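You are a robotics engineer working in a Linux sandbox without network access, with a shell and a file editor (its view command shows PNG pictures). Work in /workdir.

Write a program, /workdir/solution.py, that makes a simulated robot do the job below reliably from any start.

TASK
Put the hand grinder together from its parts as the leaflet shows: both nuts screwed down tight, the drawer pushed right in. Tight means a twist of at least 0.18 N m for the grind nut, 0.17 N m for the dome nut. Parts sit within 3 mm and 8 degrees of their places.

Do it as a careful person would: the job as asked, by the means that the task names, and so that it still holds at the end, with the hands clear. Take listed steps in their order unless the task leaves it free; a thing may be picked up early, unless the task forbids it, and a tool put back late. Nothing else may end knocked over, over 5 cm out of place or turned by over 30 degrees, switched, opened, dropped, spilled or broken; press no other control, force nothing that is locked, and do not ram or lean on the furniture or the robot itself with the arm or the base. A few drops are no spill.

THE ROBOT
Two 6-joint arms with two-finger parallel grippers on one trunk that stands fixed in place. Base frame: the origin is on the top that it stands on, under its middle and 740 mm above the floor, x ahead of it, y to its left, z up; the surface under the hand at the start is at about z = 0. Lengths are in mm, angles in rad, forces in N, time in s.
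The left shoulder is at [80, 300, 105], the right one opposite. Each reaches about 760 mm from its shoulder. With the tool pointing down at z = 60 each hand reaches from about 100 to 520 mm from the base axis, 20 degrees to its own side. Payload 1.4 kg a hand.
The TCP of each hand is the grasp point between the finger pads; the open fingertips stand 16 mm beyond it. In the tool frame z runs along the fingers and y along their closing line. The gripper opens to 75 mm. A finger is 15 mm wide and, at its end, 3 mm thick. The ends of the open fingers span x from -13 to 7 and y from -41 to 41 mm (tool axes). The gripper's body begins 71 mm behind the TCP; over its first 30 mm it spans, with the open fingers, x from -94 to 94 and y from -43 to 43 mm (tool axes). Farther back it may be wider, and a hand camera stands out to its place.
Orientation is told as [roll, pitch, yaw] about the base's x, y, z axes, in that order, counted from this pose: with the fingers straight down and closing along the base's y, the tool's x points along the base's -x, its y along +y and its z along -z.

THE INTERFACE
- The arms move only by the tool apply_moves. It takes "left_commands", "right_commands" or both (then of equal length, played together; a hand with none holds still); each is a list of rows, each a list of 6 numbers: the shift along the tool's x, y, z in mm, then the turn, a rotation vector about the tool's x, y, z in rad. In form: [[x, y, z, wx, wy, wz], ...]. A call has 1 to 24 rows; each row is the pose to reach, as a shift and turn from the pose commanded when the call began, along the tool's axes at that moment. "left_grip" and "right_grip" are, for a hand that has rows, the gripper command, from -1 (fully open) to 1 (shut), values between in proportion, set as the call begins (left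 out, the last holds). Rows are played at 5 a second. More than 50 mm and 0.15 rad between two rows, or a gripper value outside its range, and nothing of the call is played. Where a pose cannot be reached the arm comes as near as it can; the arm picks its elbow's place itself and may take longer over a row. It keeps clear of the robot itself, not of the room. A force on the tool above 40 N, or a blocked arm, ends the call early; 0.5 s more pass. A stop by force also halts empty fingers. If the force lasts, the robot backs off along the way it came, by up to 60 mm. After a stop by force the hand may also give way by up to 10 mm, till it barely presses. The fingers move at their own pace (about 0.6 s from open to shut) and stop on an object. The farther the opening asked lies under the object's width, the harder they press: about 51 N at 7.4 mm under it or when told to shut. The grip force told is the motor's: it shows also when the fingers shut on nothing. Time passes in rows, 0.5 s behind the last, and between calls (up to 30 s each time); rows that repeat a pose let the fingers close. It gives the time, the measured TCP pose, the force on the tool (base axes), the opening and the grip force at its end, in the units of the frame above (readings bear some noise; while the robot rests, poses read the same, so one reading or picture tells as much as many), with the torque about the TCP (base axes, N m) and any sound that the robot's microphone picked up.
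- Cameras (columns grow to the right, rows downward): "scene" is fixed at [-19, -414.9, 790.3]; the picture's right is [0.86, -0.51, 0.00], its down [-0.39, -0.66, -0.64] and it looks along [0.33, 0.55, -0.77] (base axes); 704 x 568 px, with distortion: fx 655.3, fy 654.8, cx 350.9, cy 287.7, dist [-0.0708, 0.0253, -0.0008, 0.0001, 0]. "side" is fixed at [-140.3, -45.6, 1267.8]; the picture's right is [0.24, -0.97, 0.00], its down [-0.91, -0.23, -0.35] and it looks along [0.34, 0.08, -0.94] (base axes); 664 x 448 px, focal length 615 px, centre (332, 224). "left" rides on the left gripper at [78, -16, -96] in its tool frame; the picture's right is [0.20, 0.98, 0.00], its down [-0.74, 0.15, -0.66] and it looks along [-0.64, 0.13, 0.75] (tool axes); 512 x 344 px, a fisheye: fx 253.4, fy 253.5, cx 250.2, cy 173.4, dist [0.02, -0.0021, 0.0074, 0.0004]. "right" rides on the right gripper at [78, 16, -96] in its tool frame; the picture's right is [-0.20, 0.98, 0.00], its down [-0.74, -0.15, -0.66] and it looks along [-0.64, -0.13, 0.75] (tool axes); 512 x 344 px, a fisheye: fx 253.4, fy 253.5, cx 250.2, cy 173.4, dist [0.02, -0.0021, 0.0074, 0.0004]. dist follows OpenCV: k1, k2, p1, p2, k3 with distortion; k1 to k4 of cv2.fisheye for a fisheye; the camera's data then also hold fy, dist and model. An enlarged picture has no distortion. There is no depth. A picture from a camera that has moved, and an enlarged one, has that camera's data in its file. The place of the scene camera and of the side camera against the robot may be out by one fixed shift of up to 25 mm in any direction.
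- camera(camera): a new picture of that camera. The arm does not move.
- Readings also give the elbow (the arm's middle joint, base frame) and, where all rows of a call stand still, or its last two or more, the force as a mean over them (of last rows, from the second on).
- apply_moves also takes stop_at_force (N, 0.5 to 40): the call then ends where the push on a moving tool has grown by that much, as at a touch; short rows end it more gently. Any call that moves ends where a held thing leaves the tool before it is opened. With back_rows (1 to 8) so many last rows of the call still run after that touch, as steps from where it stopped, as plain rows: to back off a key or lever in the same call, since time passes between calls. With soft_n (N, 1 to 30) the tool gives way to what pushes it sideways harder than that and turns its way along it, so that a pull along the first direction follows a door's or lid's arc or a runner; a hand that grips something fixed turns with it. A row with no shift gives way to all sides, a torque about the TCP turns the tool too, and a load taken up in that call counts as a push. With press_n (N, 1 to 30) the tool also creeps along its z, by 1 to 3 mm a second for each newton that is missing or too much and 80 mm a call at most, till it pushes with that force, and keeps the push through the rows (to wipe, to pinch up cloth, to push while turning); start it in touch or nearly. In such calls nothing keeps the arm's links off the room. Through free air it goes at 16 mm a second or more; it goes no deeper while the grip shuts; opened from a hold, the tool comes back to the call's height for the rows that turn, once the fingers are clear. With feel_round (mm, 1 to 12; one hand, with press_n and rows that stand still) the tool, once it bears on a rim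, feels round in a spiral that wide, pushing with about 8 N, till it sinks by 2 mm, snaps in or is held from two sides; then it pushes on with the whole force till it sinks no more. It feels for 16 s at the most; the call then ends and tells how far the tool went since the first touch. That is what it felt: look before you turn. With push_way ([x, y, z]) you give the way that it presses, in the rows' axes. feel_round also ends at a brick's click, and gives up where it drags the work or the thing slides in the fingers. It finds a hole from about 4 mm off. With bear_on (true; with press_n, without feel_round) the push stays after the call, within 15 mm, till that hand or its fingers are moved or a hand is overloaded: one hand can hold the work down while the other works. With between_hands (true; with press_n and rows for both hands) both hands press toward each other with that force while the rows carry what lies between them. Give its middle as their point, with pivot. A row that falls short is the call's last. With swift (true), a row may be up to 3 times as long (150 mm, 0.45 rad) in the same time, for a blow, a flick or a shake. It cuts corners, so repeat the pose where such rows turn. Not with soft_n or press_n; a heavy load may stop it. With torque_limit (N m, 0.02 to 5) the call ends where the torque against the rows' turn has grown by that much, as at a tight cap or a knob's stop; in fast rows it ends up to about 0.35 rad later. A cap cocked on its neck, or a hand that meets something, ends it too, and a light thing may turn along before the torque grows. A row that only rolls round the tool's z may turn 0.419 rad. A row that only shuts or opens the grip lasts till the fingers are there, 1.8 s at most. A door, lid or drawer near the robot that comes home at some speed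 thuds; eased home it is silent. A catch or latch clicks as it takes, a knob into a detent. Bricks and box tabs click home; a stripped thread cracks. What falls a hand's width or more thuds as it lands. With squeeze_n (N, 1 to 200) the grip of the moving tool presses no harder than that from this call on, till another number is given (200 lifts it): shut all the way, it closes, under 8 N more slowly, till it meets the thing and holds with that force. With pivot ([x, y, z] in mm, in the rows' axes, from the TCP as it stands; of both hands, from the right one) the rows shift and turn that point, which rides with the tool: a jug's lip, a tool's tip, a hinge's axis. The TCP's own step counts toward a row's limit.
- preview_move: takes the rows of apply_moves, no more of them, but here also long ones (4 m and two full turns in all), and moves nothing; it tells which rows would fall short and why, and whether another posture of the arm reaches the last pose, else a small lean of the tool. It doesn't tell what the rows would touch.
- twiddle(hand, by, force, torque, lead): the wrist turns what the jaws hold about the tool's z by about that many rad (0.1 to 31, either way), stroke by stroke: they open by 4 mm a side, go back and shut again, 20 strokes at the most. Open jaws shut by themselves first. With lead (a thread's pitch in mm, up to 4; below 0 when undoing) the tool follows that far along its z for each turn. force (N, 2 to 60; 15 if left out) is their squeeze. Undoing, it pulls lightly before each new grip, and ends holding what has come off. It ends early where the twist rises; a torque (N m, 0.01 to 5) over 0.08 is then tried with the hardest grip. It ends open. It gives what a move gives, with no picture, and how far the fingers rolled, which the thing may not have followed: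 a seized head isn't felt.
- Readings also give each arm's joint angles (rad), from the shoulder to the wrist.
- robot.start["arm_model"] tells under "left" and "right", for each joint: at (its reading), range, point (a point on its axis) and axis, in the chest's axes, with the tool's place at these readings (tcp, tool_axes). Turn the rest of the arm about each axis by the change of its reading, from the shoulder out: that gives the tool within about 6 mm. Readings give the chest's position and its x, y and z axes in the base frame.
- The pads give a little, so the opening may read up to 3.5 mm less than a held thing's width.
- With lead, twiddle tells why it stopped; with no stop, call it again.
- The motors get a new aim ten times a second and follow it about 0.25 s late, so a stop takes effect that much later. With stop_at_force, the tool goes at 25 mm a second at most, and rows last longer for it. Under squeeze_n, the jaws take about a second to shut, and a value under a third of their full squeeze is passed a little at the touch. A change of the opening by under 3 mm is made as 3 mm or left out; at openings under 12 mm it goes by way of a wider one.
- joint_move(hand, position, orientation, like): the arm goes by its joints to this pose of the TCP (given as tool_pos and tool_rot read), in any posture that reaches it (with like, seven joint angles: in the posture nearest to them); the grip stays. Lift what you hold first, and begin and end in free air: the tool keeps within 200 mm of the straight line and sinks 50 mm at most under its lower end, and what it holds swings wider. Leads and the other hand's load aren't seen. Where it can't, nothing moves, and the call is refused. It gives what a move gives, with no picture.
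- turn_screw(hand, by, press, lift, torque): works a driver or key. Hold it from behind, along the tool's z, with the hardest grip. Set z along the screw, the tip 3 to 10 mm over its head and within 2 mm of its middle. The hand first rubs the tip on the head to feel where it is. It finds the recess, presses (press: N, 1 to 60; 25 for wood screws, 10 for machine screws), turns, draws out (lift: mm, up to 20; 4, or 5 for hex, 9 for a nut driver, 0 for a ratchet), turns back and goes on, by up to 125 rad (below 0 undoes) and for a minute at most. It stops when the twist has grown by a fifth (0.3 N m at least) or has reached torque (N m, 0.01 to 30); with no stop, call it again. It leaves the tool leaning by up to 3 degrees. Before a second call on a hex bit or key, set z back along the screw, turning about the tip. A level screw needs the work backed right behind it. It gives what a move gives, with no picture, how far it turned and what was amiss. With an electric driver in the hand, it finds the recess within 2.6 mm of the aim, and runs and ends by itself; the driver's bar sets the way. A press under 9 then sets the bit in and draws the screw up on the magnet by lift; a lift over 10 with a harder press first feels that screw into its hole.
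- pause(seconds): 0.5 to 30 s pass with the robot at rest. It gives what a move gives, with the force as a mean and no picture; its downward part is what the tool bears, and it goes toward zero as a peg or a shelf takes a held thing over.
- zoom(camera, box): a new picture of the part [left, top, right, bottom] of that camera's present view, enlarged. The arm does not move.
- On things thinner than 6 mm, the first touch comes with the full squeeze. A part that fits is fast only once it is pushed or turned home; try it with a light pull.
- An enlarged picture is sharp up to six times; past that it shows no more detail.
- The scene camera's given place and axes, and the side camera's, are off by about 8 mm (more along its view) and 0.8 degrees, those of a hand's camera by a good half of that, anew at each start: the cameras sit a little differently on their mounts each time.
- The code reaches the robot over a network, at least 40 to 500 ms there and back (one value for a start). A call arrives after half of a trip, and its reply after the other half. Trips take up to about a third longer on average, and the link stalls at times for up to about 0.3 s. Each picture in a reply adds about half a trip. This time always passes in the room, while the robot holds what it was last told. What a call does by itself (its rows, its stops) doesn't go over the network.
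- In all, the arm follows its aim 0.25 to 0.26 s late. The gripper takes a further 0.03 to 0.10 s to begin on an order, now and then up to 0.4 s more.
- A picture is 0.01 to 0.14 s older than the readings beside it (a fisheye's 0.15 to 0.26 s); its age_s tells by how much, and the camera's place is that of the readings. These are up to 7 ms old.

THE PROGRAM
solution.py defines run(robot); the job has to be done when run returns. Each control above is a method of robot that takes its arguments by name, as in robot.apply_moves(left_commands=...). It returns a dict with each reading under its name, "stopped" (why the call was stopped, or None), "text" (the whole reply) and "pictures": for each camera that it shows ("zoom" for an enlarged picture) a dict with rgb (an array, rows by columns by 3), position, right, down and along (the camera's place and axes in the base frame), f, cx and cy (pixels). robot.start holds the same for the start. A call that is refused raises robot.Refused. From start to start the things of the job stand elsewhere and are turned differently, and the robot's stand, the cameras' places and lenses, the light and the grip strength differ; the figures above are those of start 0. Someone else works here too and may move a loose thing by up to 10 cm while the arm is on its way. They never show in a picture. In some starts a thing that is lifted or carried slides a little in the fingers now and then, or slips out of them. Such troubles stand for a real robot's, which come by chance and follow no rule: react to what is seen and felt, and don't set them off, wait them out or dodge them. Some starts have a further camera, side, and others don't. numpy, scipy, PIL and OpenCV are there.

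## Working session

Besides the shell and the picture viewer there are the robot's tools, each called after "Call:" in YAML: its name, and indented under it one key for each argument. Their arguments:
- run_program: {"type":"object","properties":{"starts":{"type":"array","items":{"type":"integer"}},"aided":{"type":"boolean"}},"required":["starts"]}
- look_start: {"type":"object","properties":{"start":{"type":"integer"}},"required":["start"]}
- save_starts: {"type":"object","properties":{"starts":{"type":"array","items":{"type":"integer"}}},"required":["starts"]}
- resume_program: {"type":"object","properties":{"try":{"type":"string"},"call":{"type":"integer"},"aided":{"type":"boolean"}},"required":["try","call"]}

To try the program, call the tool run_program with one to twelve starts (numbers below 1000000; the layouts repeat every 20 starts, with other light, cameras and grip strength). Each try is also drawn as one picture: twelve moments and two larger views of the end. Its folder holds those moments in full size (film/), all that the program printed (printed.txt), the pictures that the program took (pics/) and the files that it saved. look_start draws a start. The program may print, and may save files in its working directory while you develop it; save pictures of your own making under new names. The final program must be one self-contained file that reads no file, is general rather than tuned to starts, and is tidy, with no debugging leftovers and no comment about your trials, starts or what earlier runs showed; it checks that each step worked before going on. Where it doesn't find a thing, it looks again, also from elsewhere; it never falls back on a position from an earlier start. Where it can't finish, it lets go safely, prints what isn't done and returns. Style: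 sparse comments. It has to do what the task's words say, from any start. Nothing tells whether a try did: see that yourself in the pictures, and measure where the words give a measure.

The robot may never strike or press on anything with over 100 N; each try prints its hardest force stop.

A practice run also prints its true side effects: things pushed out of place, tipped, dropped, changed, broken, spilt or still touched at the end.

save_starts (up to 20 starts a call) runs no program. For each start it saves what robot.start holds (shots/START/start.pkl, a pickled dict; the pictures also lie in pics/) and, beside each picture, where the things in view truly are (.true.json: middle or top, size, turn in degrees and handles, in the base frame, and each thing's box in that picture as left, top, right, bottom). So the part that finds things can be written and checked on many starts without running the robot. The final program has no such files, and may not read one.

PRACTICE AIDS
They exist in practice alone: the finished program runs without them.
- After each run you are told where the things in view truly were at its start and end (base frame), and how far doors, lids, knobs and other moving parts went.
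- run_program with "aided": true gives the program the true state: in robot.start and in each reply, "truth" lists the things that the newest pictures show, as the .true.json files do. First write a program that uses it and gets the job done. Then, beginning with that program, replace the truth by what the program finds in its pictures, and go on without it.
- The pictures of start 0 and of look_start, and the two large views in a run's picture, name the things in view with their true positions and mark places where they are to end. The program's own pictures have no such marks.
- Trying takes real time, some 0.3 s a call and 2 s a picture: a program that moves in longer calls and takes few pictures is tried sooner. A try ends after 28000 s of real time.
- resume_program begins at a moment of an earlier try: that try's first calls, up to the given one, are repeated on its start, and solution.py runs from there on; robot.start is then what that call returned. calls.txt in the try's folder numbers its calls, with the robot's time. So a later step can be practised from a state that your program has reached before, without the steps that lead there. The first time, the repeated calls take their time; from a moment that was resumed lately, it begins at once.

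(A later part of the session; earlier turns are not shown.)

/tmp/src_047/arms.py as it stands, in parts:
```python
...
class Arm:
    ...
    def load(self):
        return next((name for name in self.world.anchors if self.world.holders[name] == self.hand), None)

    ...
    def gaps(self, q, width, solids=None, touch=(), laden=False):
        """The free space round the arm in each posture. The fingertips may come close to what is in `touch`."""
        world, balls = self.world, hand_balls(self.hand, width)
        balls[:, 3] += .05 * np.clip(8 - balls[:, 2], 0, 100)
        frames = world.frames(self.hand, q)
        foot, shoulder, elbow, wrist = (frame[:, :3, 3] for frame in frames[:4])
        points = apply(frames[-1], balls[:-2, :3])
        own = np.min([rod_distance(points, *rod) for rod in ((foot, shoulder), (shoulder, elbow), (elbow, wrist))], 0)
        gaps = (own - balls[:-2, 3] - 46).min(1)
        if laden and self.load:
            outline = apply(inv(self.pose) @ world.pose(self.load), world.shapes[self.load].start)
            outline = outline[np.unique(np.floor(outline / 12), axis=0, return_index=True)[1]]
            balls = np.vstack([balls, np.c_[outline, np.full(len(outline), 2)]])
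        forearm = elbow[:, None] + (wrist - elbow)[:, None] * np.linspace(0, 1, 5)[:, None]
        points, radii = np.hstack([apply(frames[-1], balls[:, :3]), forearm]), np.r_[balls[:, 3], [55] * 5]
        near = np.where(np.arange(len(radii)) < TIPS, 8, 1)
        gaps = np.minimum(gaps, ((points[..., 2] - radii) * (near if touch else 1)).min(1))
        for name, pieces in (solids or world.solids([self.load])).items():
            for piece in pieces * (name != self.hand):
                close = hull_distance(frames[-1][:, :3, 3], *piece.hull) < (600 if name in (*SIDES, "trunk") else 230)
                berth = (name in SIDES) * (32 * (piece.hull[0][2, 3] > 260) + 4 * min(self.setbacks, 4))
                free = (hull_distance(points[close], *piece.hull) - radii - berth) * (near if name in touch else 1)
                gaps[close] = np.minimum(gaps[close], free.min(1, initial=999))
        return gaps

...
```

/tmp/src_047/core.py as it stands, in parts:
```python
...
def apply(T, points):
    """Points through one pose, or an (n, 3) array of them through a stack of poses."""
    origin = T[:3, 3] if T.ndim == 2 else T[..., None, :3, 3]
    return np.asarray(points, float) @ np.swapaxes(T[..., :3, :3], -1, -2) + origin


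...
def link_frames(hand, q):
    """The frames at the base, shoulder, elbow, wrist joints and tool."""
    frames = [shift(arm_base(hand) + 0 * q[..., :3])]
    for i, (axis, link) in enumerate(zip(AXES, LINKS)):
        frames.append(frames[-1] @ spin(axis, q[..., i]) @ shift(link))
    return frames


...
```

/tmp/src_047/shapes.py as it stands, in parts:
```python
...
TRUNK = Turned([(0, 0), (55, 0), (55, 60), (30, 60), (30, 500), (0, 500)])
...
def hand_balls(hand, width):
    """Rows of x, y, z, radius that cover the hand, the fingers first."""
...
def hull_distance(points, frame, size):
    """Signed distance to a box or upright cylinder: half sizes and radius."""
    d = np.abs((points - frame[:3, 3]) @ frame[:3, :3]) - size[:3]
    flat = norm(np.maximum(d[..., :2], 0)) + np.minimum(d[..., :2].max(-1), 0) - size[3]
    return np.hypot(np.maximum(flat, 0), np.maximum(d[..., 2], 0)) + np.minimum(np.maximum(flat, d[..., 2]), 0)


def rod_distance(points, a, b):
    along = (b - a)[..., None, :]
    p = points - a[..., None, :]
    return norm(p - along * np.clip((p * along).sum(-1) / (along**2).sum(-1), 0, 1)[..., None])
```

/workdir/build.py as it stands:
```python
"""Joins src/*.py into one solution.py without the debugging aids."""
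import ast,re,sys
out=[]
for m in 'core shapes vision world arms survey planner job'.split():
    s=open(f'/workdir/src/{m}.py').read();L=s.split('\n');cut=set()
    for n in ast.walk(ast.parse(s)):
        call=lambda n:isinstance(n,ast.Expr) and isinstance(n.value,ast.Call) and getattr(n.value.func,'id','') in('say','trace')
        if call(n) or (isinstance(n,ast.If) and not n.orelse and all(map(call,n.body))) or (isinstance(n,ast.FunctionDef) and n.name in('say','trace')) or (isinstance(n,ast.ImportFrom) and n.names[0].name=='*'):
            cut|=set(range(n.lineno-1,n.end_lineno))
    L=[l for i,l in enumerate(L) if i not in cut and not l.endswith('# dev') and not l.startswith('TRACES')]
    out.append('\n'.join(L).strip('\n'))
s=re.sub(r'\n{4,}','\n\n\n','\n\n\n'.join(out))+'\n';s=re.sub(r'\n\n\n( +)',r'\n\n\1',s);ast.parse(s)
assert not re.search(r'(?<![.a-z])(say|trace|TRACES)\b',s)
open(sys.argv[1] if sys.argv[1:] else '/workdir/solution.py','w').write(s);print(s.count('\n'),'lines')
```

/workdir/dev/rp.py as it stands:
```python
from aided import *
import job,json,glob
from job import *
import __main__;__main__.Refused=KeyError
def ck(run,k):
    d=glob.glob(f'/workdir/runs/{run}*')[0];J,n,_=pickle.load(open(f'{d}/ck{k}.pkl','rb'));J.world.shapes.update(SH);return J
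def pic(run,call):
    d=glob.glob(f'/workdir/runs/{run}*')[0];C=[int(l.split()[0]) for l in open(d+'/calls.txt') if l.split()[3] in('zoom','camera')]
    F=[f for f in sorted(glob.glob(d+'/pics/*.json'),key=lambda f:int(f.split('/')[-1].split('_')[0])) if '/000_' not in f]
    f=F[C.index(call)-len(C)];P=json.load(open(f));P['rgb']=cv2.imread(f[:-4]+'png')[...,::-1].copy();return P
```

```bash
cd /workdir/dev && cat > t17.py <<'E'
from rp import *
def own(h,q):
    b=hand_balls(h,40);F=link_frames(h,q[None]);P=apply(F[-1],b[:-2,:3]);o=[f[:,:3,3] for f in F[:4]];r=b[:-2,3]+.05*np.clip(8-b[:-2,2],0,100)
    D=[(rod_distance(P,o[i],o[i+1])[0]-r-46) for i in range(3)]+[hull_distance(P[0],*TRUNK.hull)-r]
    return np.array([d.min() for d in D]),[int(d.argmin()) for d in D],F[-1][0],P[0,-1]
for run in('044_start80','044_start101','042_start89'):
    M=pickle.load(open(f'/workdir/runs/{run}/moves.pkl','rb'));ns={m[0] for m in M}
    bad=[int(l.split()[0]) for l in open(f'/workdir/runs/{run}/calls.txt') if 'apply_moves' in l and int(l.split()[0]) not in ns]
    for b in bad:
        n,h,q,r=[m for m in M if m[0]<b][-1];g,i,T,c=own(h,q);print(run,b,n,h,g,i,T[:3,3],'cam',c)
R=[]
for f in glob.glob('/workdir/runs/04[24]*/moves.pkl'):
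    for n,h,q,r in pickle.load(open(f,'rb')):
        g,i,T,c=own(h,q)
        if g.min()<25: R.append((g,f.split('/')[-2],n,i,c))
for k in range(4):
    print(k)
    for g,f,n,i,c in sorted(R,key=lambda x:x[0][k])[:12:3]: print('  ',g,f,n,i,c)
E
python3 t17.py
```

```text
044_start80 68 54 left [193.88 150.17  50.46 235.33] [37, 37, 50, 52] [276.54 234.44 377.08] cam [218.65 235.47 492.42]
044_start80 76 75 left [  3.26  11.84  80.09 157.98] [52, 52, 39, 34] [222.65 161.77  19.97] cam [140.2  255.53  52.61]
044_start80 77 75 left [  3.26  11.84  80.09 157.98] [52, 52, 39, 34] [222.65 161.77  19.97] cam [140.2  255.53  52.61]
044_start80 78 75 left [  3.26  11.84  80.09 157.98] [52, 52, 39, 34] [222.65 161.77  19.97] cam [140.2  255.53  52.61]
044_start80 81 80 right [193.88 150.17  50.46 235.33] [34, 34, 50, 52] [ 276.54 -234.44  377.08] cam [ 218.65 -235.47  492.42]
044_start80 87 83 left [237.47 171.63  82.93 224.46] [52, 52, 39, 52] [395.06  31.1  202.7 ] cam [293.07 102.46 236.75]
044_start80 88 83 left [237.47 171.63  82.93 224.46] [52, 52, 39, 52] [395.06  31.1  202.7 ] cam [293.07 102.46 236.75]
044_start80 96 95 left [230.18 178.88  82.76 228.29] [52, 52, 39, 52] [397.03  33.44 186.5 ] cam [295.75 106.36 219.37]
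044_start80 97 95 left [230.18 178.88  82.76 228.29] [52, 52, 39, 52] [397.03  33.44 186.5 ] cam [295.75 106.36 219.37]
044_start80 108 106 left [234.06 173.93  82.8  226.4 ] [52, 52, 39, 52] [394.8   33.11 200.37] cam [293.72 106.41 233.01]
044_start80 109 106 left [234.06 173.93  82.8  226.4 ] [52, 52, 39, 52] [394.8   33.11 200.37] cam [293.72 106.41 233.01]
044_start80 129 111 left [193.88 150.17  50.46 235.33] [37, 37, 50, 52] [276.54 234.44 377.08] cam [218.65 235.47 492.42]
044_start80 130 111 left [193.88 150.17  50.46 235.33] [37, 37, 50, 52] [276.54 234.44 377.08] cam [218.65 235.47 492.42]
044_start80 131 111 left [193.88 150.17  50.46 235.33] [37, 37, 50, 52] [276.54 234.44 377.08] cam [218.65 235.47 492.42]
044_start80 155 134 right [183.04 137.5   75.7  195.15] [37, 37, 41, 37] [ 310.63 -210.66  246.71] cam [ 317.47 -280.03  355.33]
044_start80 156 134 right [183.04 137.5   75.7  195.15] [37, 37, 41, 37] [ 310.63 -210.66  246.71] cam [ 317.47 -280.03  355.33]
044_start80 176 158 right [ 96.51  80.93  64.07 238.02] [37, 37, 50, 36] [ 208.09 -377.36  267.06] cam [ 138.04 -420.08  366.68]
044_start80 177 158 right [ 96.51  80.93  64.07 238.02] [37, 37, 50, 36] [ 208.09 -377.36  267.06] cam [ 138.04 -420.08  366.68]
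044_start80 178 158 right [ 96.51  80.93  64.07 238.02] [37, 37, 50, 36] [ 208.09 -377.36  267.06] cam [ 138.04 -420.08  366.68]
044_start80 201 181 right [199.11 145.25  58.23 147.74] [34, 34, 50, 52] [ 219.02 -138.26  371.83] cam [ 175.14 -154.79  492.06]
044_start80 202 181 right [199.11 145.25  58.23 147.74] [34, 34, 50, 52] [ 219.02 -138.26  371.83] cam [ 175.14 -154.79  492.06]
044_start80 207 204 right [193.88 150.17  50.46 235.33] [34, 34, 50, 52] [ 276.54 -234.44  377.08] cam [ 218.65 -235.47  492.42]
044_start80 212 209 left [193.88 150.17  50.46 235.33] [37, 37, 50, 52] [276.54 234.44 377.08] cam [218.65 235.47 492.42]
044_start80 213 209 left [193.88 150.17  50.46 235.33] [37, 37, 50, 52] [276.54 234.44 377.08] cam [218.65 235.47 492.42]
044_start80 218 217 left [ 62.36  62.36  83.24 230.07] [52, 52, 40, 52] [302.4  310.22  36.65] cam [203.53 241.82  83.56]
044_start80 224 223 left [ 61.96  61.96  83.01 230.03] [52, 52, 40, 52] [301.34 311.61  60.16] cam [204.55 240.9  107.98]
044_start80 228 226 left [230.43 201.55  82.43 205.25] [52, 52, 40, 52] [395.94  33.8  206.7 ] cam [278.33  85.75 217.89]
044_start80 229 226 left [230.43 201.55  82.43 205.25] [52, 52, 40, 52] [395.94  33.8  206.7 ] cam [278.33  85.75 217.89]
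044_start80 237 236 left [214.74 213.47  82.32 207.02] [52, 52, 40, 52] [399.42  28.37 104.52] cam [281.63  80.89 109.22]
044_start80 238 236 left [214.74 213.47  82.32 207.02] [52, 52, 40, 52] [399.42  28.37 104.52] cam [281.63  80.89 109.22]
044_start80 248 246 left [228.43 205.85  82.32 203.87] [52, 52, 40, 52] [395.09  31.32 204.32] cam [277.44  83.99 210.7 ]
044_start80 249 246 left [228.43 205.85  82.32 203.87] [52, 52, 40, 52] [395.09  31.32 204.32] cam [277.44  83.99 210.7 ]
044_start80 273 251 left [193.88 150.17  50.46 235.33] [37, 37, 50, 52] [276.54 234.44 377.08] cam [218.65 235.47 492.42]
044_start80 274 251 left [193.88 150.17  50.46 235.33] [37, 37, 50, 52] [276.54 234.44 377.08] cam [218.65 235.47 492.42]
044_start80 275 251 left [193.88 150.17  50.46 235.33] [37, 37, 50, 52] [276.54 234.44 377.08] cam [218.65 235.47 492.42]
044_start80 297 278 right [183.04 137.5   75.7  195.15] [37, 37, 41, 37] [ 310.63 -210.66  246.71] cam [ 317.47 -280.03  355.33]
044_start80 298 278 right [183.04 137.5   75.7  195.15] [37, 37, 41, 37] [ 310.63 -210.66  246.71] cam [ 317.47 -280.03  355.33]
044_start80 316 300 right [ 96.51  80.93  64.07 238.02] [37, 37, 50, 36] [ 208.09 -377.36  267.06] cam [ 138.04 -420.08  366.68]
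044_start80 317 300 right [ 96.51  80.93  64.07 238.02] [37, 37, 50, 36] [ 208.09 -377.36  267.06] cam [ 138.04 -420.08  366.68]
044_start80 318 300 right [ 96.51  80.93  64.07 238.02] [37, 37, 50, 36] [ 208.09 -377.36  267.06] cam [ 138.04 -420.08  366.68]
044_start80 339 321 right [199.11 145.25  58.23 147.74] [34, 34, 50, 52] [ 219.02 -138.26  371.83] cam [ 175.14 -154.79  492.06]
044_start80 340 321 right [199.11 145.25  58.23 147.74] [34, 34, 50, 52] [ 219.02 -138.26  371.83] cam [ 175.14 -154.79  492.06]
044_start80 345 342 right [193.88 150.17  50.46 235.33] [34, 34, 50, 52] [ 276.54 -234.44  377.08] cam [ 218.65 -235.47  492.42]
044_start80 350 347 left [193.88 150.17  50.46 235.33] [37, 37, 50, 52] [276.54 234.44 377.08] cam [218.65 235.47 492.42]
044_start80 353 352 left [237.51 221.36  77.13 275.72] [52, 52, 40, 52] [456.71 168.52 101.66] cam [340.88 121.02 132.97]
044_start80 361 356 left [193.88 150.17  50.46 235.33] [37, 37, 50, 52] [276.54 234.44 377.08] cam [218.65 235.47 492.42]
044_start80 366 365 left [188.12 187.87  73.57 236.78] [52, 52, 36, 52] [395.98 207.37  71.21] cam [292.74 135.98 101.24]
044_start80 375 374 left [187.08 185.41  73.39 237.22] [52, 52, 36, 52] [395.04 210.01  93.12] cam [292.23 138.12 123.42]
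044_start80 379 377 left [252.65 154.51  82.89 225.24] [52, 52, 39, 52] [395.73  33.31 239.47] cam [293.15 104.57 271.95]
044_start80 380 377 left [252.65 154.51  82.89 225.24] [52, 52, 39, 52] [395.73  33.31 239.47] cam [293.15 104.57 271.95]
044_start80 387 384 left [236.1  183.2   82.73 227.51] [52, 52, 39, 52] [399.13  28.67 198.99] cam [296.49 101.88 226.58]
044_start80 388 384 left [236.1  183.2   82.73 227.51] [52, 52, 39, 52] [399.13  28.67 198.99] cam [296.49 101.88 226.58]
044_start80 398 396 left [250.31 158.61  82.79 225.54] [52, 52, 39, 52] [395.55  33.02 236.15] cam [293.28 105.12 267.74]
044_start80 399 396 left [250.31 158.61  82.79 225.54] [52, 52, 39, 52] [395.55  33.02 236.15] cam [293.28 105.12 267.74]
044_start80 409 401 left [193.88 150.17  50.46 235.33] [37, 37, 50, 52] [276.54 234.44 377.08] cam [218.65 235.47 492.42]
044_start80 410 401 left [193.88 150.17  50.46 235.33] [37, 37, 50, 52] [276.54 234.44 377.08] cam [218.65 235.47 492.42]
044_start80 411 401 left [193.88 150.17  50.46 235.33] [37, 37, 50, 52] [276.54 234.44 377.08] cam [218.65 235.47 492.42]
044_start80 422 414 right [183.04 137.5   75.7  195.15] [37, 37, 41, 37] [ 310.63 -210.66  246.71] cam [ 317.47 -280.03  355.33]
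044_start80 423 414 right [183.04 137.5   75.7  195.15] [37, 37, 41, 37] [ 310.63 -210.66  246.71] cam [ 317.47 -280.03  355.33]
044_start80 433 425 right [ 96.51  80.93  64.07 238.02] [37, 37, 50, 36] [ 208.09 -377.36  267.06] cam [ 138.04 -420.08  366.68]
044_start80 434 425 right [ 96.51  80.93  64.07 238.02] [37, 37, 50, 36] [ 208.09 -377.36  267.06] cam [ 138.04 -420.08  366.68]
044_start80 435 425 right [ 96.51  80.93  64.07 238.02] [37, 37, 50, 36] [ 208.09 -377.36  267.06] cam [ 138.04 -420.08  366.68]
044_start80 446 438 right [199.11 145.25  58.23 147.74] [34, 34, 50, 52] [ 219.02 -138.26  371.83] cam [ 175.14 -154.79  492.06]
044_start80 447 438 right [199.11 145.25  58.23 147.74] [34, 34, 50, 52] [ 219.02 -138.26  371.83] cam [ 175.14 -154.79  492.06]
044_start80 452 449 right [193.88 150.17  50.46 235.33] [34, 34, 50, 52] [ 276.54 -234.44  377.08] cam [ 218.65 -235.47  492.42]
044_start80 453 449 right [193.88 150.17  50.46 235.33] [34, 34, 50, 52] [ 276.54 -234.44  377.08] cam [ 218.65 -235.47  492.42]
044_start80 458 455 right [193.88 150.17  50.46 235.33] [34, 34, 50, 52] [ 276.54 -234.44  377.08] cam [ 218.65 -235.47  492.42]
044_start80 459 455 right [193.88 150.17  50.46 235.33] [34, 34, 50, 52] [ 276.54 -234.44  377.08] cam [ 218.65 -235.47  492.42]
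044_start80 465 464 left [124.16 124.16  82.1   71.92] [52, 52, 39, 46] [196.77  -9.57  40.35] cam [156.3  101.34  92.46]
044_start80 472 471 left [123.15 122.25  82.08  72.79] [52, 52, 39, 46] [196.94  -7.55  63.36] cam [156.16 102.38 117.28]
044_start80 476 474 left [250.34 128.49  73.63 232.8 ] [52, 52, 52, 52] [393.44  34.14 204.69] cam [300.67 105.97 258.45]
044_start80 477 474 left [250.34 128.49  73.63 232.8 ] [52, 52, 52, 52] [393.44  34.14 204.69] cam [300.67 105.97 258.45]
044_start80 481 480 left [241.66 141.75  82.51 233.05] [52, 52, 52, 52] [392.7   36.43 191.61] cam [299.86 108.99 244.25]
044_start80 482 480 left [241.66 141.75  82.51 233.05] [52, 52, 52, 52] [392.7   36.43 191.61] cam [299.86 108.99 244.25]
044_start80 491 488 left [246.53 132.88  76.59 232.98] [52, 52, 52, 52] [392.08  36.08 202.02] cam [299.78 108.98 255.15]
044_start80 492 488 left [246.53 132.88  76.59 232.98] [52, 52, 52, 52] [392.08  36.08 202.02] cam [299.78 108.98 255.15]
044_start80 512 496 right [193.88 150.17  50.46 235.33] [34, 34, 50, 52] [ 276.54 -234.44  377.08] cam [ 218.65 -235.47  492.42]
044_start80 513 496 right [193.88 150.17  50.46 235.33] [34, 34, 50, 52] [ 276.54 -234.44  377.08] cam [ 218.65 -235.47  492.42]
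044_start80 514 496 right [193.88 150.17  50.46 235.33] [34, 34, 50, 52] [ 276.54 -234.44  377.08] cam [ 218.65 -235.47  492.42]
044_start80 533 517 right [183.04 137.5   75.7  195.15] [37, 37, 41, 37] [ 310.63 -210.66  246.71] cam [ 317.47 -280.03  355.33]
044_start80 534 517 right [183.04 137.5   75.7  195.15] [37, 37, 41, 37] [ 310.63 -210.66  246.71] cam [ 317.47 -280.03  355.33]
044_start80 552 536 right [ 96.51  80.93  64.07 238.02] [37, 37, 50, 36] [ 208.09 -377.36  267.06] cam [ 138.04 -420.08  366.68]
044_start80 553 536 right [ 96.51  80.93  64.07 238.02] [37, 37, 50, 36] [ 208.09 -377.36  267.06] cam [ 138.04 -420.08  366.68]
044_start80 554 536 right [ 96.51  80.93  64.07 238.02] [37, 37, 50, 36] [ 208.09 -377.36  267.06] cam [ 138.04 -420.08  366.68]
044_start80 573 557 right [199.11 145.25  58.23 147.74] [34, 34, 50, 52] [ 219.02 -138.26  371.83] cam [ 175.14 -154.79  492.06]
044_start80 574 557 right [199.11 145.25  58.23 147.74] [34, 34, 50, 52] [ 219.02 -138.26  371.83] cam [ 175.14 -154.79  492.06]
044_start80 579 576 right [193.88 150.17  50.46 235.33] [34, 34, 50, 52] [ 276.54 -234.44  377.08] cam [ 218.65 -235.47  492.42]
044_start80 582 581 left [240.82 168.6   83.2  218.68] [52, 52, 39, 52] [393.35  34.3  219.31] cam [287.47 100.94 250.99]
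044_start80 585 584 left [217.88 188.02  83.21 218.54] [52, 52, 39, 52] [393.57  33.25 155.63] cam [287.69  99.89 187.32]
044_start80 621 620 left [291.5  176.71  65.08 290.88] [52, 46, 34, 34] [401.71  33.75 152.36] cam [414.33 159.66 177.75]
044_start80 654 653 left [290.38 179.19  65.53 289.85] [52, 46, 34, 34] [400.9   33.4  149.69] cam [413.5  159.29 175.18]
044_start80 685 684 left [231.62 202.5   80.29 187.78] [52, 52, 40, 52] [390.2  31.6 146.1] cam [267.78  57.03 178.07]
044_start80 699 696 left [240.14 169.74  83.24 217.3 ] [52, 52, 39, 52] [392.5   32.9  217.36] cam [286.53  99.45 248.97]
044_start80 704 701 left [193.88 150.17  50.46 235.33] [37, 37, 50, 52] [276.54 234.44 377.08] cam [218.65 235.47 492.42]
044_start80 705 701 left [193.88 150.17  50.46 235.33] [37, 37, 50, 52] [276.54 234.44 377.08] cam [218.65 235.47 492.42]
044_start80 710 709 left [172.96 169.44  83.41  78.44] [52, 52, 39, 52] [223.77 -48.81  39.51] cam [157.11  48.55  91.8 ]
044_start80 715 714 left [173.31 164.77  83.39  79.86] [52, 52, 39, 52] [224.38 -48.4   68.79] cam [158.47  48.95 122.05]
044_start80 719 717 left [254.27 136.28  78.92 208.49] [52, 52, 52, 52] [391.66  33.99 204.14] cam [283.51  79.66 257.75]
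044_start80 720 717 left [254.27 136.28  78.92 208.49] [52, 52, 52, 52] [391.66  33.99 204.14] cam [283.51  79.66 257.75]
044_start80 724 723 left [248.73 147.72  82.9  209.87] [52, 52, 40, 52] [393.08  34.31 193.94] cam [284.55  81.05 245.83]
044_start80 725 723 left [248.73 147.72  82.9  209.87] [52, 52, 40, 52] [393.08  34.31 193.94] cam [284.55  81.05 245.83]
044_start80 733 730 left [252.92 140.12  81.33 208.44] [52, 52, 52, 52] [392.3   34.21 201.01] cam [283.59  79.2  254.06]
044_start80 734 730 left [252.92 140.12  81.33 208.44] [52, 52, 52, 52] [392.3   34.21 201.01] cam [283.59  79.2  254.06]
044_start80 752 736 left [193.88 150.17  50.46 235.33] [37, 37, 50, 52] [276.54 234.44 377.08] cam [218.65 235.47 492.42]
044_start80 753 736 left [193.88 150.17  50.46 235.33] [37, 37, 50, 52] [276.54 234.44 377.08] cam [218.65 235.47 492.42]
044_start80 754 736 left [193.88 150.17  50.46 235.33] [37, 37, 50, 52] [276.54 234.44 377.08] cam [218.65 235.47 492.42]
044_start80 773 757 right [183.04 137.5   75.7  195.15] [37, 37, 41, 37] [ 310.63 -210.66  246.71] cam [ 317.47 -280.03  355.33]
044_start80 774 757 right [183.04 137.5   75.7  195.15] [37, 37, 41, 37] [ 310.63 -210.66  246.71] cam [ 317.47 -280.03  355.33]
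044_start80 792 776 right [ 96.51  80.93  64.07 238.02] [37, 37, 50, 36] [ 208.09 -377.36  267.06] cam [ 138.04 -420.08  366.68]
044_start80 793 776 right [ 96.51  80.93  64.07 238.02] [37, 37, 50, 36] [ 208.09 -377.36  267.06] cam [ 138.04 -420.08  366.68]
044_start80 794 776 right [ 96.51  80.93  64.07 238.02] [37, 37, 50, 36] [ 208.09 -377.36  267.06] cam [ 138.04 -420.08  366.68]
044_start80 813 797 right [199.11 145.25  58.23 147.74] [34, 34, 50, 52] [ 219.02 -138.26  371.83] cam [ 175.14 -154.79  492.06]
044_start80 814 797 right [199.11 145.25  58.23 147.74] [34, 34, 50, 52] [ 219.02 -138.26  371.83] cam [ 175.14 -154.79  492.06]
044_start80 819 816 right [193.88 150.17  50.46 235.33] [34, 34, 50, 52] [ 276.54 -234.44  377.08] cam [ 218.65 -235.47  492.42]
044_start80 820 816 right [193.88 150.17  50.46 235.33] [34, 34, 50, 52] [ 276.54 -234.44  377.08] cam [ 218.65 -235.47  492.42]
044_start80 825 822 right [193.88 150.17  50.46 235.33] [34, 34, 50, 52] [ 276.54 -234.44  377.08] cam [ 218.65 -235.47  492.42]
044_start80 826 822 right [193.88 150.17  50.46 235.33] [34, 34, 50, 52] [ 276.54 -234.44  377.08] cam [ 218.65 -235.47  492.42]
044_start80 832 831 left [132.12 128.18  80.87 117.49] [52, 52, 39, 38] [233.23  30.12  42.38] cam [220.28 136.95 113.62]
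044_start80 840 839 left [153.37 142.25  79.45 190.63] [49, 45, 36, 52] [304.53 175.82  72.54] cam [266.93  72.61 140.28]
044_start80 846 845 left [155.55 142.48  79.64 191.18] [49, 45, 36, 52] [304.53 175.11  77.69] cam [267.65  72.06 146.08]
044_start80 851 850 left [ 52.71  53.36  82.69 209.34] [52, 52, 39, 52] [300.91 178.98  35.91] cam [186.4  229.09  68.05]
< truncated lines 122-131 >
...35.33] [34, 34, 50, 52] [ 276.54 -234.44  377.08] cam [ 218.65 -235.47  492.42]
044_start80 896 885 right [193.88 150.17  50.46 235.33] [34, 34, 50, 52] [ 276.54 -234.44  377.08] cam [ 218.65 -235.47  492.42]
044_start80 897 885 right [193.88 150.17  50.46 235.33] [34, 34, 50, 52] [ 276.54 -234.44  377.08] cam [ 218.65 -235.47  492.42]
044_start80 909 900 right [183.04 137.5   75.7  195.15] [37, 37, 41, 37] [ 310.63 -210.66  246.71] cam [ 317.47 -280.03  355.33]
044_start80 910 900 right [183.04 137.5   75.7  195.15] [37, 37, 41, 37] [ 310.63 -210.66  246.71] cam [ 317.47 -280.03  355.33]
044_start80 911 900 right [183.04 137.5   75.7  195.15] [37, 37, 41, 37] [ 310.63 -210.66  246.71] cam [ 317.47 -280.03  355.33]
044_start80 921 914 right [193.88 150.17  50.46 235.33] [34, 34, 50, 52] [ 276.54 -234.44  377.08] cam [ 218.65 -235.47  492.42]
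044_start80 922 914 right [193.88 150.17  50.46 235.33] [34, 34, 50, 52] [ 276.54 -234.44  377.08] cam [ 218.65 -235.47  492.42]
044_start80 927 926 left [267.26 218.93  83.24  77.75] [52, 52, 39, 52] [ 204.08 -158.99   42.11] cam [155.5  -51.32  94.09]
044_start80 932 931 left [266.33 207.44  83.35  75.46] [52, 52, 39, 52] [ 204.6  -157.11   71.46] cam [153.32 -50.61 123.27]
044_start80 936 934 left [251.87 128.72  73.66 227.21] [52, 52, 52, 52] [393.85  33.27 204.85] cam [297.05  99.31 258.94]
044_start80 937 934 left [251.87 128.72  73.66 227.21] [52, 52, 52, 52] [393.85  33.27 204.85] cam [297.05  99.31 258.94]
044_start80 941 940 left [246.22 144.2   83.   227.45] [52, 52, 39, 52] [395.53  33.13 196.  ] cam [297.2   99.63 246.65]
044_start80 942 940 left [246.22 144.2   83.   227.45] [52, 52, 39, 52] [395.53  33.13 196.  ] cam [297.2   99.63 246.65]
044_start80 948 945 left [250.23 137.36  79.06 227.5 ] [52, 52, 52, 52] [395.53  33.28 205.12] cam [297.2   99.77 255.77]
044_start80 969 950 left [193.88 150.17  50.46 235.33] [37, 37, 50, 52] [276.54 234.44 377.08] cam [218.65 235.47 492.42]
044_start80 970 950 left [193.88 150.17  50.46 235.33] [37, 37, 50, 52] [276.54 234.44 377.08] cam [218.65 235.47 492.42]
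044_start80 971 950 left [193.88 150.17  50.46 235.33] [37, 37, 50, 52] [276.54 234.44 377.08] cam [218.65 235.47 492.42]
044_start80 990 974 right [183.04 137.5   75.7  195.15] [37, 37, 41, 37] [ 310.63 -210.66  246.71] cam [ 317.47 -280.03  355.33]
044_start80 991 974 right [183.04 137.5   75.7  195.15] [37, 37, 41, 37] [ 310.63 -210.66  246.71] cam [ 317.47 -280.03  355.33]
044_start80 1009 993 right [ 96.51  80.93  64.07 238.02] [37, 37, 50, 36] [ 208.09 -377.36  267.06] cam [ 138.04 -420.08  366.68]
044_start80 1010 993 right [ 96.51  80.93  64.07 238.02] [37, 37, 50, 36] [ 208.09 -377.36  267.06] cam [ 138.04 -420.08  366.68]
044_start80 1011 993 right [ 96.51  80.93  64.07 238.02] [37, 37, 50, 36] [ 208.09 -377.36  267.06] cam [ 138.04 -420.08  366.68]
044_start80 1030 1014 right [199.11 145.25  58.23 147.74] [34, 34, 50, 52] [ 219.02 -138.26  371.83] cam [ 175.14 -154.79  492.06]
044_start80 1031 1014 right [199.11 145.25  58.23 147.74] [34, 34, 50, 52] [ 219.02 -138.26  371.83] cam [ 175.14 -154.79  492.06]
044_start80 1036 1033 right [193.88 150.17  50.46 235.33] [34, 34, 50, 52] [ 276.54 -234.44  377.08] cam [ 218.65 -235.47  492.42]
044_start80 1037 1033 right [193.88 150.17  50.46 235.33] [34, 34, 50, 52] [ 276.54 -234.44  377.08] cam [ 218.65 -235.47  492.42]
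044_start80 1040 1039 left [241.44 169.04  83.2  219.14] [52, 52, 39, 52] [394.07  33.65 218.84] cam [288.19 100.3  250.48]
044_start80 1043 1042 left [229.04 180.38  83.22 218.28] [52, 52, 39, 52] [393.49  32.74 188.81] cam [287.6   99.39 220.45]
044_start80 1063 1062 left [286.13 167.87  66.1  286.48] [52, 46, 34, 34] [398.42  32.36 185.88] cam [398.46 158.67 212.35]
044_start80 1082 1081 left [285.09 169.57  66.36 286.14] [52, 46, 34, 34] [398.    32.49 183.5 ] cam [398.06 158.77 210.1 ]
044_start80 1101 1100 left [283.87 171.67  66.65 285.77] [52, 46, 34, 34] [397.57  32.71 180.73] cam [397.64 158.98 207.41]
044_start80 1116 1113 left [241.57 169.49  83.23 217.7 ] [52, 52, 39, 52] [393.19  31.88 218.  ] cam [287.29  98.47 249.72]
044_start80 1117 1113 left [241.57 169.49  83.23 217.7 ] [52, 52, 39, 52] [393.19  31.88 218.  ] cam [287.29  98.47 249.72]
044_start80 1122 1119 right [193.88 150.17  50.46 235.33] [34, 34, 50, 52] [ 276.54 -234.44  377.08] cam [ 218.65 -235.47  492.42]
044_start80 1123 1119 right [193.88 150.17  50.46 235.33] [34, 34, 50, 52] [ 276.54 -234.44  377.08] cam [ 218.65 -235.47  492.42]
044_start80 1128 1127 left [361.15 246.54  74.87 189.54] [52, 49, 36, 52] [ 375.17 -123.9    53.51] cam [ 249.82 -116.24   83.26]
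044_start80 1135 1133 left [362.77 228.02  75.34 192.09] [52, 49, 36, 52] [ 376.83 -124.38   82.36] cam [ 252.06 -117.47  114.6 ]
044_start80 1136 1133 left [362.77 228.02  75.34 192.09] [52, 49, 36, 52] [ 376.83 -124.38   82.36] cam [ 252.06 -117.47  114.6 ]
044_start80 1141 1138 left [ 81.39  81.39  82.55 187.35] [52, 52, 39, 46] [300.86 118.45  50.94] cam [199.9  191.56  84.39]
044_start80 1142 1138 left [ 81.39  81.39  82.55 187.35] [52, 52, 39, 46] [300.86 118.45  50.94] cam [199.9  191.56  84.39]
044_start80 1146 1145 left [100.63 100.63  82.41 194.5 ] [52, 52, 39, 52] [315.56 105.59  51.83] cam [215.39 179.69  85.44]
044_start80 1147 1145 left [100.63 100.63  82.41 194.5 ] [52, 52, 39, 52] [315.56 105.59  51.83] cam [215.39 179.69  85.44]
044_start80 1155 1154 left [ 99.27  99.27  82.45 193.67] [52, 52, 39, 52] [314.28 105.91  51.36] cam [213.82 180.27  83.53]
044_start80 1156 1154 left [ 99.27  99.27  82.45 193.67] [52, 52, 39, 52] [314.28 105.91  51.36] cam [213.82 180.27  83.53]
044_start80 1164 1161 left [114.95 114.95  82.47 197.23] [52, 52, 39, 52] [325.51  96.06  95.93] cam [225.94 170.79 129.92]
044_start80 1165 1161 left [114.95 114.95  82.47 197.23] [52, 52, 39, 52] [325.51  96.06  95.93] cam [225.94 170.79 129.92]
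044_start80 1177 1169 right [193.88 150.17  50.46 235.33] [34, 34, 50, 52] [ 276.54 -234.44  377.08] cam [ 218.65 -235.47  492.42]
044_start80 1178 1169 right [193.88 150.17  50.46 235.33] [34, 34, 50, 52] [ 276.54 -234.44  377.08] cam [ 218.65 -235.47  492.42]
044_start80 1179 1169 right [193.88 150.17  50.46 235.33] [34, 34, 50, 52] [ 276.54 -234.44  377.08] cam [ 218.65 -235.47  492.42]
044_start80 1187 1182 right [183.04 137.5   75.7  195.15] [37, 37, 41, 37] [ 310.63 -210.66  246.71] cam [ 317.47 -280.03  355.33]
044_start80 1188 1182 right [183.04 137.5   75.7  195.15] [37, 37, 41, 37] [ 310.63 -210.66  246.71] cam [ 317.47 -280.03  355.33]
044_start80 1189 1182 right [183.04 137.5   75.7  195.15] [37, 37, 41, 37] [ 310.63 -210.66  246.71] cam [ 317.47 -280.03  355.33]
044_start80 1195 1192 right [193.88 150.17  50.46 235.33] [34, 34, 50, 52] [ 276.54 -234.44  377.08] cam [ 218.65 -235.47  492.42]
044_start80 1198 1197 left [ 78.2   78.2   81.9  188.06] [52, 52, 39, 46] [302.67 118.9   84.57] cam [200.8  195.83 103.61]
044_start80 1199 1197 left [ 78.2   78.2   81.9  188.06] [52, 52, 39, 46] [302.67 118.9   84.57] cam [200.8  195.83 103.61]
044_start80 1221 1218 left [106.27 106.27  82.   195.79] [52, 52, 39, 46] [323.39  98.49 102.  ] cam [221.   176.26 113.02]
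044_start101 60 58 left [189.18 177.66  82.21 396.43] [52, 52, 39, 52] [460.19 354.43  57.75] cam [343.46 338.78 110.54]
044_start101 137 116 right [193.88 150.17  50.46 235.33] [34, 34, 50, 52] [ 276.54 -234.44  377.08] cam [ 218.65 -235.47  492.42]
044_start101 139 138 left [183.04 137.5   75.7  195.15] [34, 34, 38, 34] [310.63 210.66 246.71] cam [317.47 280.03 355.33]
044_start101 167 140 right [183.04 137.5   75.7  195.15] [37, 37, 41, 37] [ 310.63 -210.66  246.71] cam [ 317.47 -280.03  355.33]
044_start101 169 168 left [193.88 150.17  50.46 235.33] [37, 37, 50, 52] [276.54 234.44 377.08] cam [218.65 235.47 492.42]
044_start101 185 183 left [ 21.43  22.87  79.87 134.47] [52, 52, 40, 52] [224.51 176.45  38.03] cam [101.51 195.71  72.04]
044_start101 254 231 right [193.88 150.17  50.46 235.33] [34, 34, 50, 52] [ 276.54 -234.44  377.08] cam [ 218.65 -235.47  492.42]
044_start101 256 255 left [183.04 137.5   75.7  195.15] [34, 34, 38, 34] [310.63 210.66 246.71] cam [317.47 280.03 355.33]
044_start101 304 282 right [ 96.51  80.93  64.07 238.02] [37, 37, 50, 36] [ 208.09 -377.36  267.06] cam [ 138.04 -420.08  366.68]
044_start101 306 305 left [199.11 145.25  58.23 147.74] [37, 37, 50, 52] [219.02 138.26 371.83] cam [175.14 154.79 492.06]
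044_start101 389 379 left [193.88 150.17  50.46 235.33] [37, 37, 50, 52] [276.54 234.44 377.08] cam [218.65 235.47 492.42]
044_start101 391 390 left [183.04 137.5   75.7  195.15] [34, 34, 38, 34] [310.63 210.66 246.71] cam [317.47 280.03 355.33]
044_start101 413 403 right [ 96.51  80.93  64.07 238.02] [37, 37, 50, 36] [ 208.09 -377.36  267.06] cam [ 138.04 -420.08  366.68]
044_start101 415 414 left [199.11 145.25  58.23 147.74] [37, 37, 50, 52] [219.02 138.26 371.83] cam [175.14 154.79 492.06]
044_start101 436 427 right [193.88 150.17  50.46 235.33] [34, 34, 50, 52] [ 276.54 -234.44  377.08] cam [ 218.65 -235.47  492.42]
044_start101 491 473 left [193.88 150.17  50.46 235.33] [37, 37, 50, 52] [276.54 234.44 377.08] cam [218.65 235.47 492.42]
044_start101 493 492 left [183.04 137.5   75.7  195.15] [34, 34, 38, 34] [310.63 210.66 246.71] cam [317.47 280.03 355.33]
044_start101 531 513 right [ 96.51  80.93  64.07 238.02] [37, 37, 50, 36] [ 208.09 -377.36  267.06] cam [ 138.04 -420.08  366.68]
044_start101 533 532 left [199.11 145.25  58.23 147.74] [37, 37, 50, 52] [219.02 138.26 371.83] cam [175.14 154.79 492.06]
044_start101 686 668 left [193.88 150.17  50.46 235.33] [37, 37, 50, 52] [276.54 234.44 377.08] cam [218.65 235.47 492.42]
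044_start101 688 687 left [183.04 137.5   75.7  195.15] [34, 34, 38, 34] [310.63 210.66 246.71] cam [317.47 280.03 355.33]
044_start101 726 708 right [ 96.51  80.93  64.07 238.02] [37, 37, 50, 36] [ 208.09 -377.36  267.06] cam [ 138.04 -420.08  366.68]
044_start101 728 727 left [199.11 145.25  58.23 147.74] [37, 37, 50, 52] [219.02 138.26 371.83] cam [175.14 154.79 492.06]
044_start101 759 758 right [193.88 150.17  50.46 235.33] [34, 34, 50, 52] [ 276.54 -234.44  377.08] cam [ 218.65 -235.47  492.42]
044_start101 823 813 right [193.88 150.17  50.46 235.33] [34, 34, 50, 52] [ 276.54 -234.44  377.08] cam [ 218.65 -235.47  492.42]
044_start101 825 824 left [183.04 137.5   75.7  195.15] [34, 34, 38, 34] [310.63 210.66 246.71] cam [317.47 280.03 355.33]
044_start101 848 838 right [ 96.51  80.93  64.07 238.02] [37, 37, 50, 36] [ 208.09 -377.36  267.06] cam [ 138.04 -420.08  366.68]
044_start101 850 849 left [199.11 145.25  58.23 147.74] [37, 37, 50, 52] [219.02 138.26 371.83] cam [175.14 154.79 492.06]
044_start101 922 904 left [193.88 150.17  50.46 235.33] [37, 37, 50, 52] [276.54 234.44 377.08] cam [218.65 235.47 492.42]
044_start101 924 923 left [183.04 137.5   75.7  195.15] [34, 34, 38, 34] [310.63 210.66 246.71] cam [317.47 280.03 355.33]
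044_start101 962 944 right [ 96.51  80.93  64.07 238.02] [37, 37, 50, 36] [ 208.09 -377.36  267.06] cam [ 138.04 -420.08  366.68]
044_start101 964 963 left [199.11 145.25  58.23 147.74] [37, 37, 50, 52] [219.02 138.26 371.83] cam [175.14 154.79 492.06]
044_start101 1093 1091 right [248.54 159.35  74.03 170.61] [34, 34, 34, 46] [291.56  -3.   101.74] cam [257.47  92.25 181.88]
044_start101 1135 1130 right [371.33 160.59  56.44 324.19] [52, 49, 37, 37] [426.69  64.08  87.75] cam [461.79 -59.52  99.85]
044_start101 1149 1144 right [193.88 150.17  50.46 235.33] [34, 34, 50, 52] [ 276.54 -234.44  377.08] cam [ 218.65 -235.47  492.42]
044_start101 1182 1177 right [360.05 215.31  61.34 304.13] [49, 37, 36, 37] [431.59  56.51  98.19] cam [469.19 -66.88 102.28]
042_start89 158 157 left [193.88 150.17  50.46 235.33] [37, 37, 50, 52] [276.54 234.44 377.08] cam [218.65 235.47 492.42]
042_start89 284 282 right [190.88 171.79  75.15  -4.82] [34, 34, 50, 46] [60.96 51.44 71.74] cam [ 42.7   99.17 190.25]
042_start89 285 282 right [190.88 171.79  75.15  -4.82] [34, 34, 50, 46] [60.96 51.44 71.74] cam [ 42.7   99.17 190.25]
042_start89 290 289 right [188.01 170.24  74.89  -8.02] [34, 34, 50, 46] [58.33 51.68 73.44] cam [ 42.45  99.73 192.16]
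042_start89 291 289 right [188.01 170.24  74.89  -8.02] [34, 34, 50, 46] [58.33 51.68 73.44] cam [ 42.45  99.73 192.16]
042_start89 292 289 right [188.01 170.24  74.89  -8.02] [34, 34, 50, 46] [58.33 51.68 73.44] cam [ 42.45  99.73 192.16]
042_start89 297 296 right [244.36 159.45  71.25  -1.1 ] [38, 46, 46, 2] [57.52 55.13 68.9 ] cam [ 30.26 101.39 186.25]
042_start89 301 299 right [211.85 178.08  75.01  -4.79] [34, 34, 50, 2] [55.96 52.86 70.32] cam [ 30.02  99.26 187.92]
042_start89 302 299 right [211.85 178.08  75.01  -4.79] [34, 34, 50, 2] [55.96 52.86 70.32] cam [ 30.02  99.26 187.92]
042_start89 309 308 right [189.21 177.2   71.75  -1.37] [34, 34, 50, 2] [61.1  52.28 40.39] cam [ 53.21 100.08 160.01]
042_start89 321 320 right [184.25 171.45  74.94  -7.84] [34, 34, 50, 46] [60.23 50.56 72.78] cam [ 41.86  92.08 193.58]
042_start89 326 324 left [36.39 36.43 68.21 -2.93] [52, 52, 34, 1] [32.16 55.22 70.48] cam [ 86.43 171.85  80.99]
042_start89 327 324 left [36.39 36.43 68.21 -2.93] [52, 52, 34, 1] [32.16 55.22 70.48] cam [ 86.43 171.85  80.99]
042_start89 332 330 left [37.88 37.9  68.13 -2.59] [52, 52, 34, 1] [33.63 53.73 70.78] cam [ 87.6  170.49  81.28]
042_start89 333 330 left [37.88 37.9  68.13 -2.59] [52, 52, 34, 1] [33.63 53.73 70.78] cam [ 87.6  170.49  81.28]
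0
   [  0.58   4.26  79.85 160.2 ] 044_start80 71 [52, 52, 39, 34] [140.76 256.64  66.76]
   [  3.26  11.84  80.09 157.98] 044_start80 75 [52, 52, 39, 34] [140.2  255.53  52.61]
   [  7.33   7.33  76.55 162.15] 042_start80 54 [52, 52, 39, 34] [159.51 271.71  96.23]
   [ 11.1   18.6   77.98 158.43] 042_start80 60 [52, 52, 39, 34] [153.28 265.44  52.33]
1
   [  3.13   3.13  77.41 161.86] 044_start80 69 [52, 52, 39, 34] [154.17 268.29  96.37]
   [  7.33   7.33  76.55 162.15] 042_start80 54 [52, 52, 39, 34] [159.51 271.71  96.23]
   [  3.26  11.84  80.09 157.98] 044_start80 74 [52, 52, 39, 34] [140.2  255.53  52.61]
   [ 16.01  16.01  83.31 152.59] 042_start76 319 [46, 46, 39, 34] [168.62 329.89 128.66]
2
   [280.56 229.94  24.76 149.08] 044_start84 681 [46, 34, 34, 52] [223.33  73.41 134.48]
   [241.41 214.72  61.28  23.86] 042_start82 510 [49, 49, 36, 52] [ 83.3  -71.63 113.68]
   [165.18 165.18  62.33  12.24] 042_start77 457 [46, 46, 35, 52] [ 96.93 -15.99  50.27]
   [165.37 165.37  62.39  13.09] 042_start77 459 [46, 46, 35, 52] [ 97.88 -15.43  59.12]
3
   [156.52 150.54  81.17 -13.55] 044_start84 662 [41, 37, 39, 35] [218.39 -38.09 106.11]
   [156.98 150.78  81.15 -13.02] 042_start84 268 [41, 37, 39, 35] [218.84 -37.8  106.23]
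   [158.71 149.42  80.86 -10.63] 044_start84 660 [41, 37, 39, 35] [220.9  -37.41 117.28]
   [158.61 152.27  81.22 -10.  ] 044_start84 667 [41, 37, 39, 35] [221.82 -36.94 107.91]
```

```bash
cd /workdir/dev && sed -i 's/gaps = (own - balls\[:-2, 3\] - 46).min(1)/gaps = (own - balls[:-2, 3] - 56).min(1)/' ../src/arms.py && python3 t5.py $(seq 20 35) 39 | sort -n > /tmp/t5_new2.txt; python3 - <<'E'
import re
for a,b in zip(open('/tmp/t5_new.txt'),open('/tmp/t5_new2.txt')):
    A,B=(re.findall(r'\w{4}:\S+',x) for x in(a,b));d=[(x,y) for x,y in zip(A,B) if x!=y]
    if d: print(a.split()[0],d)
E
cd ..; python3 build.py; rm -rf /tmp/src_047; cp -r src /tmp/src_047
```

```text
31 [('ring:l40/40', 'ring:r40/40')]
32 [('cran:r30/30>(229,-127)r40/40', 'cran:r20/20>(250,-132)r40/40')]
39 [('dome:r30/30', 'dome:l40/40')]
1911 lines
```

```bash
cd /workdir && wc -l solution.py && head -40 solution.py && python3 dev/lint.py
```

```text
1911 solution.py
import collections
import contextlib
import copy
import itertools
import cv2
import numpy as np
from scipy.spatial.transform import Rotation

# ---------------------------------------------------------------- geometry

X, Y, Z = np.eye(3)
SAME = np.eye(4)
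DOWN = np.diag([-1., 1, -1, 1])


def first(pair):
    return pair[0]


def norm(v):
    return np.linalg.norm(v, axis=-1)


def unit(v):
    return v / (norm(v)[..., None] + 1e-12)


def wrap(angle, period=2 * np.pi):
    return (angle + period / 2) % period - period / 2


def shift(v):
    v = np.asarray(v, float)
    T = np.tile(SAME, v.shape[:-1] + (1, 1))
    T[..., :3, 3] = v
    return T


def spin(axis, angle):
    angle = np.asarray(angle, float)[..., None, None]
unused globals set()
unused attrs set()
unknown attrs {'WANDER'}
longest [136, 137, 140, 144, 148] double blanks in class 0
```

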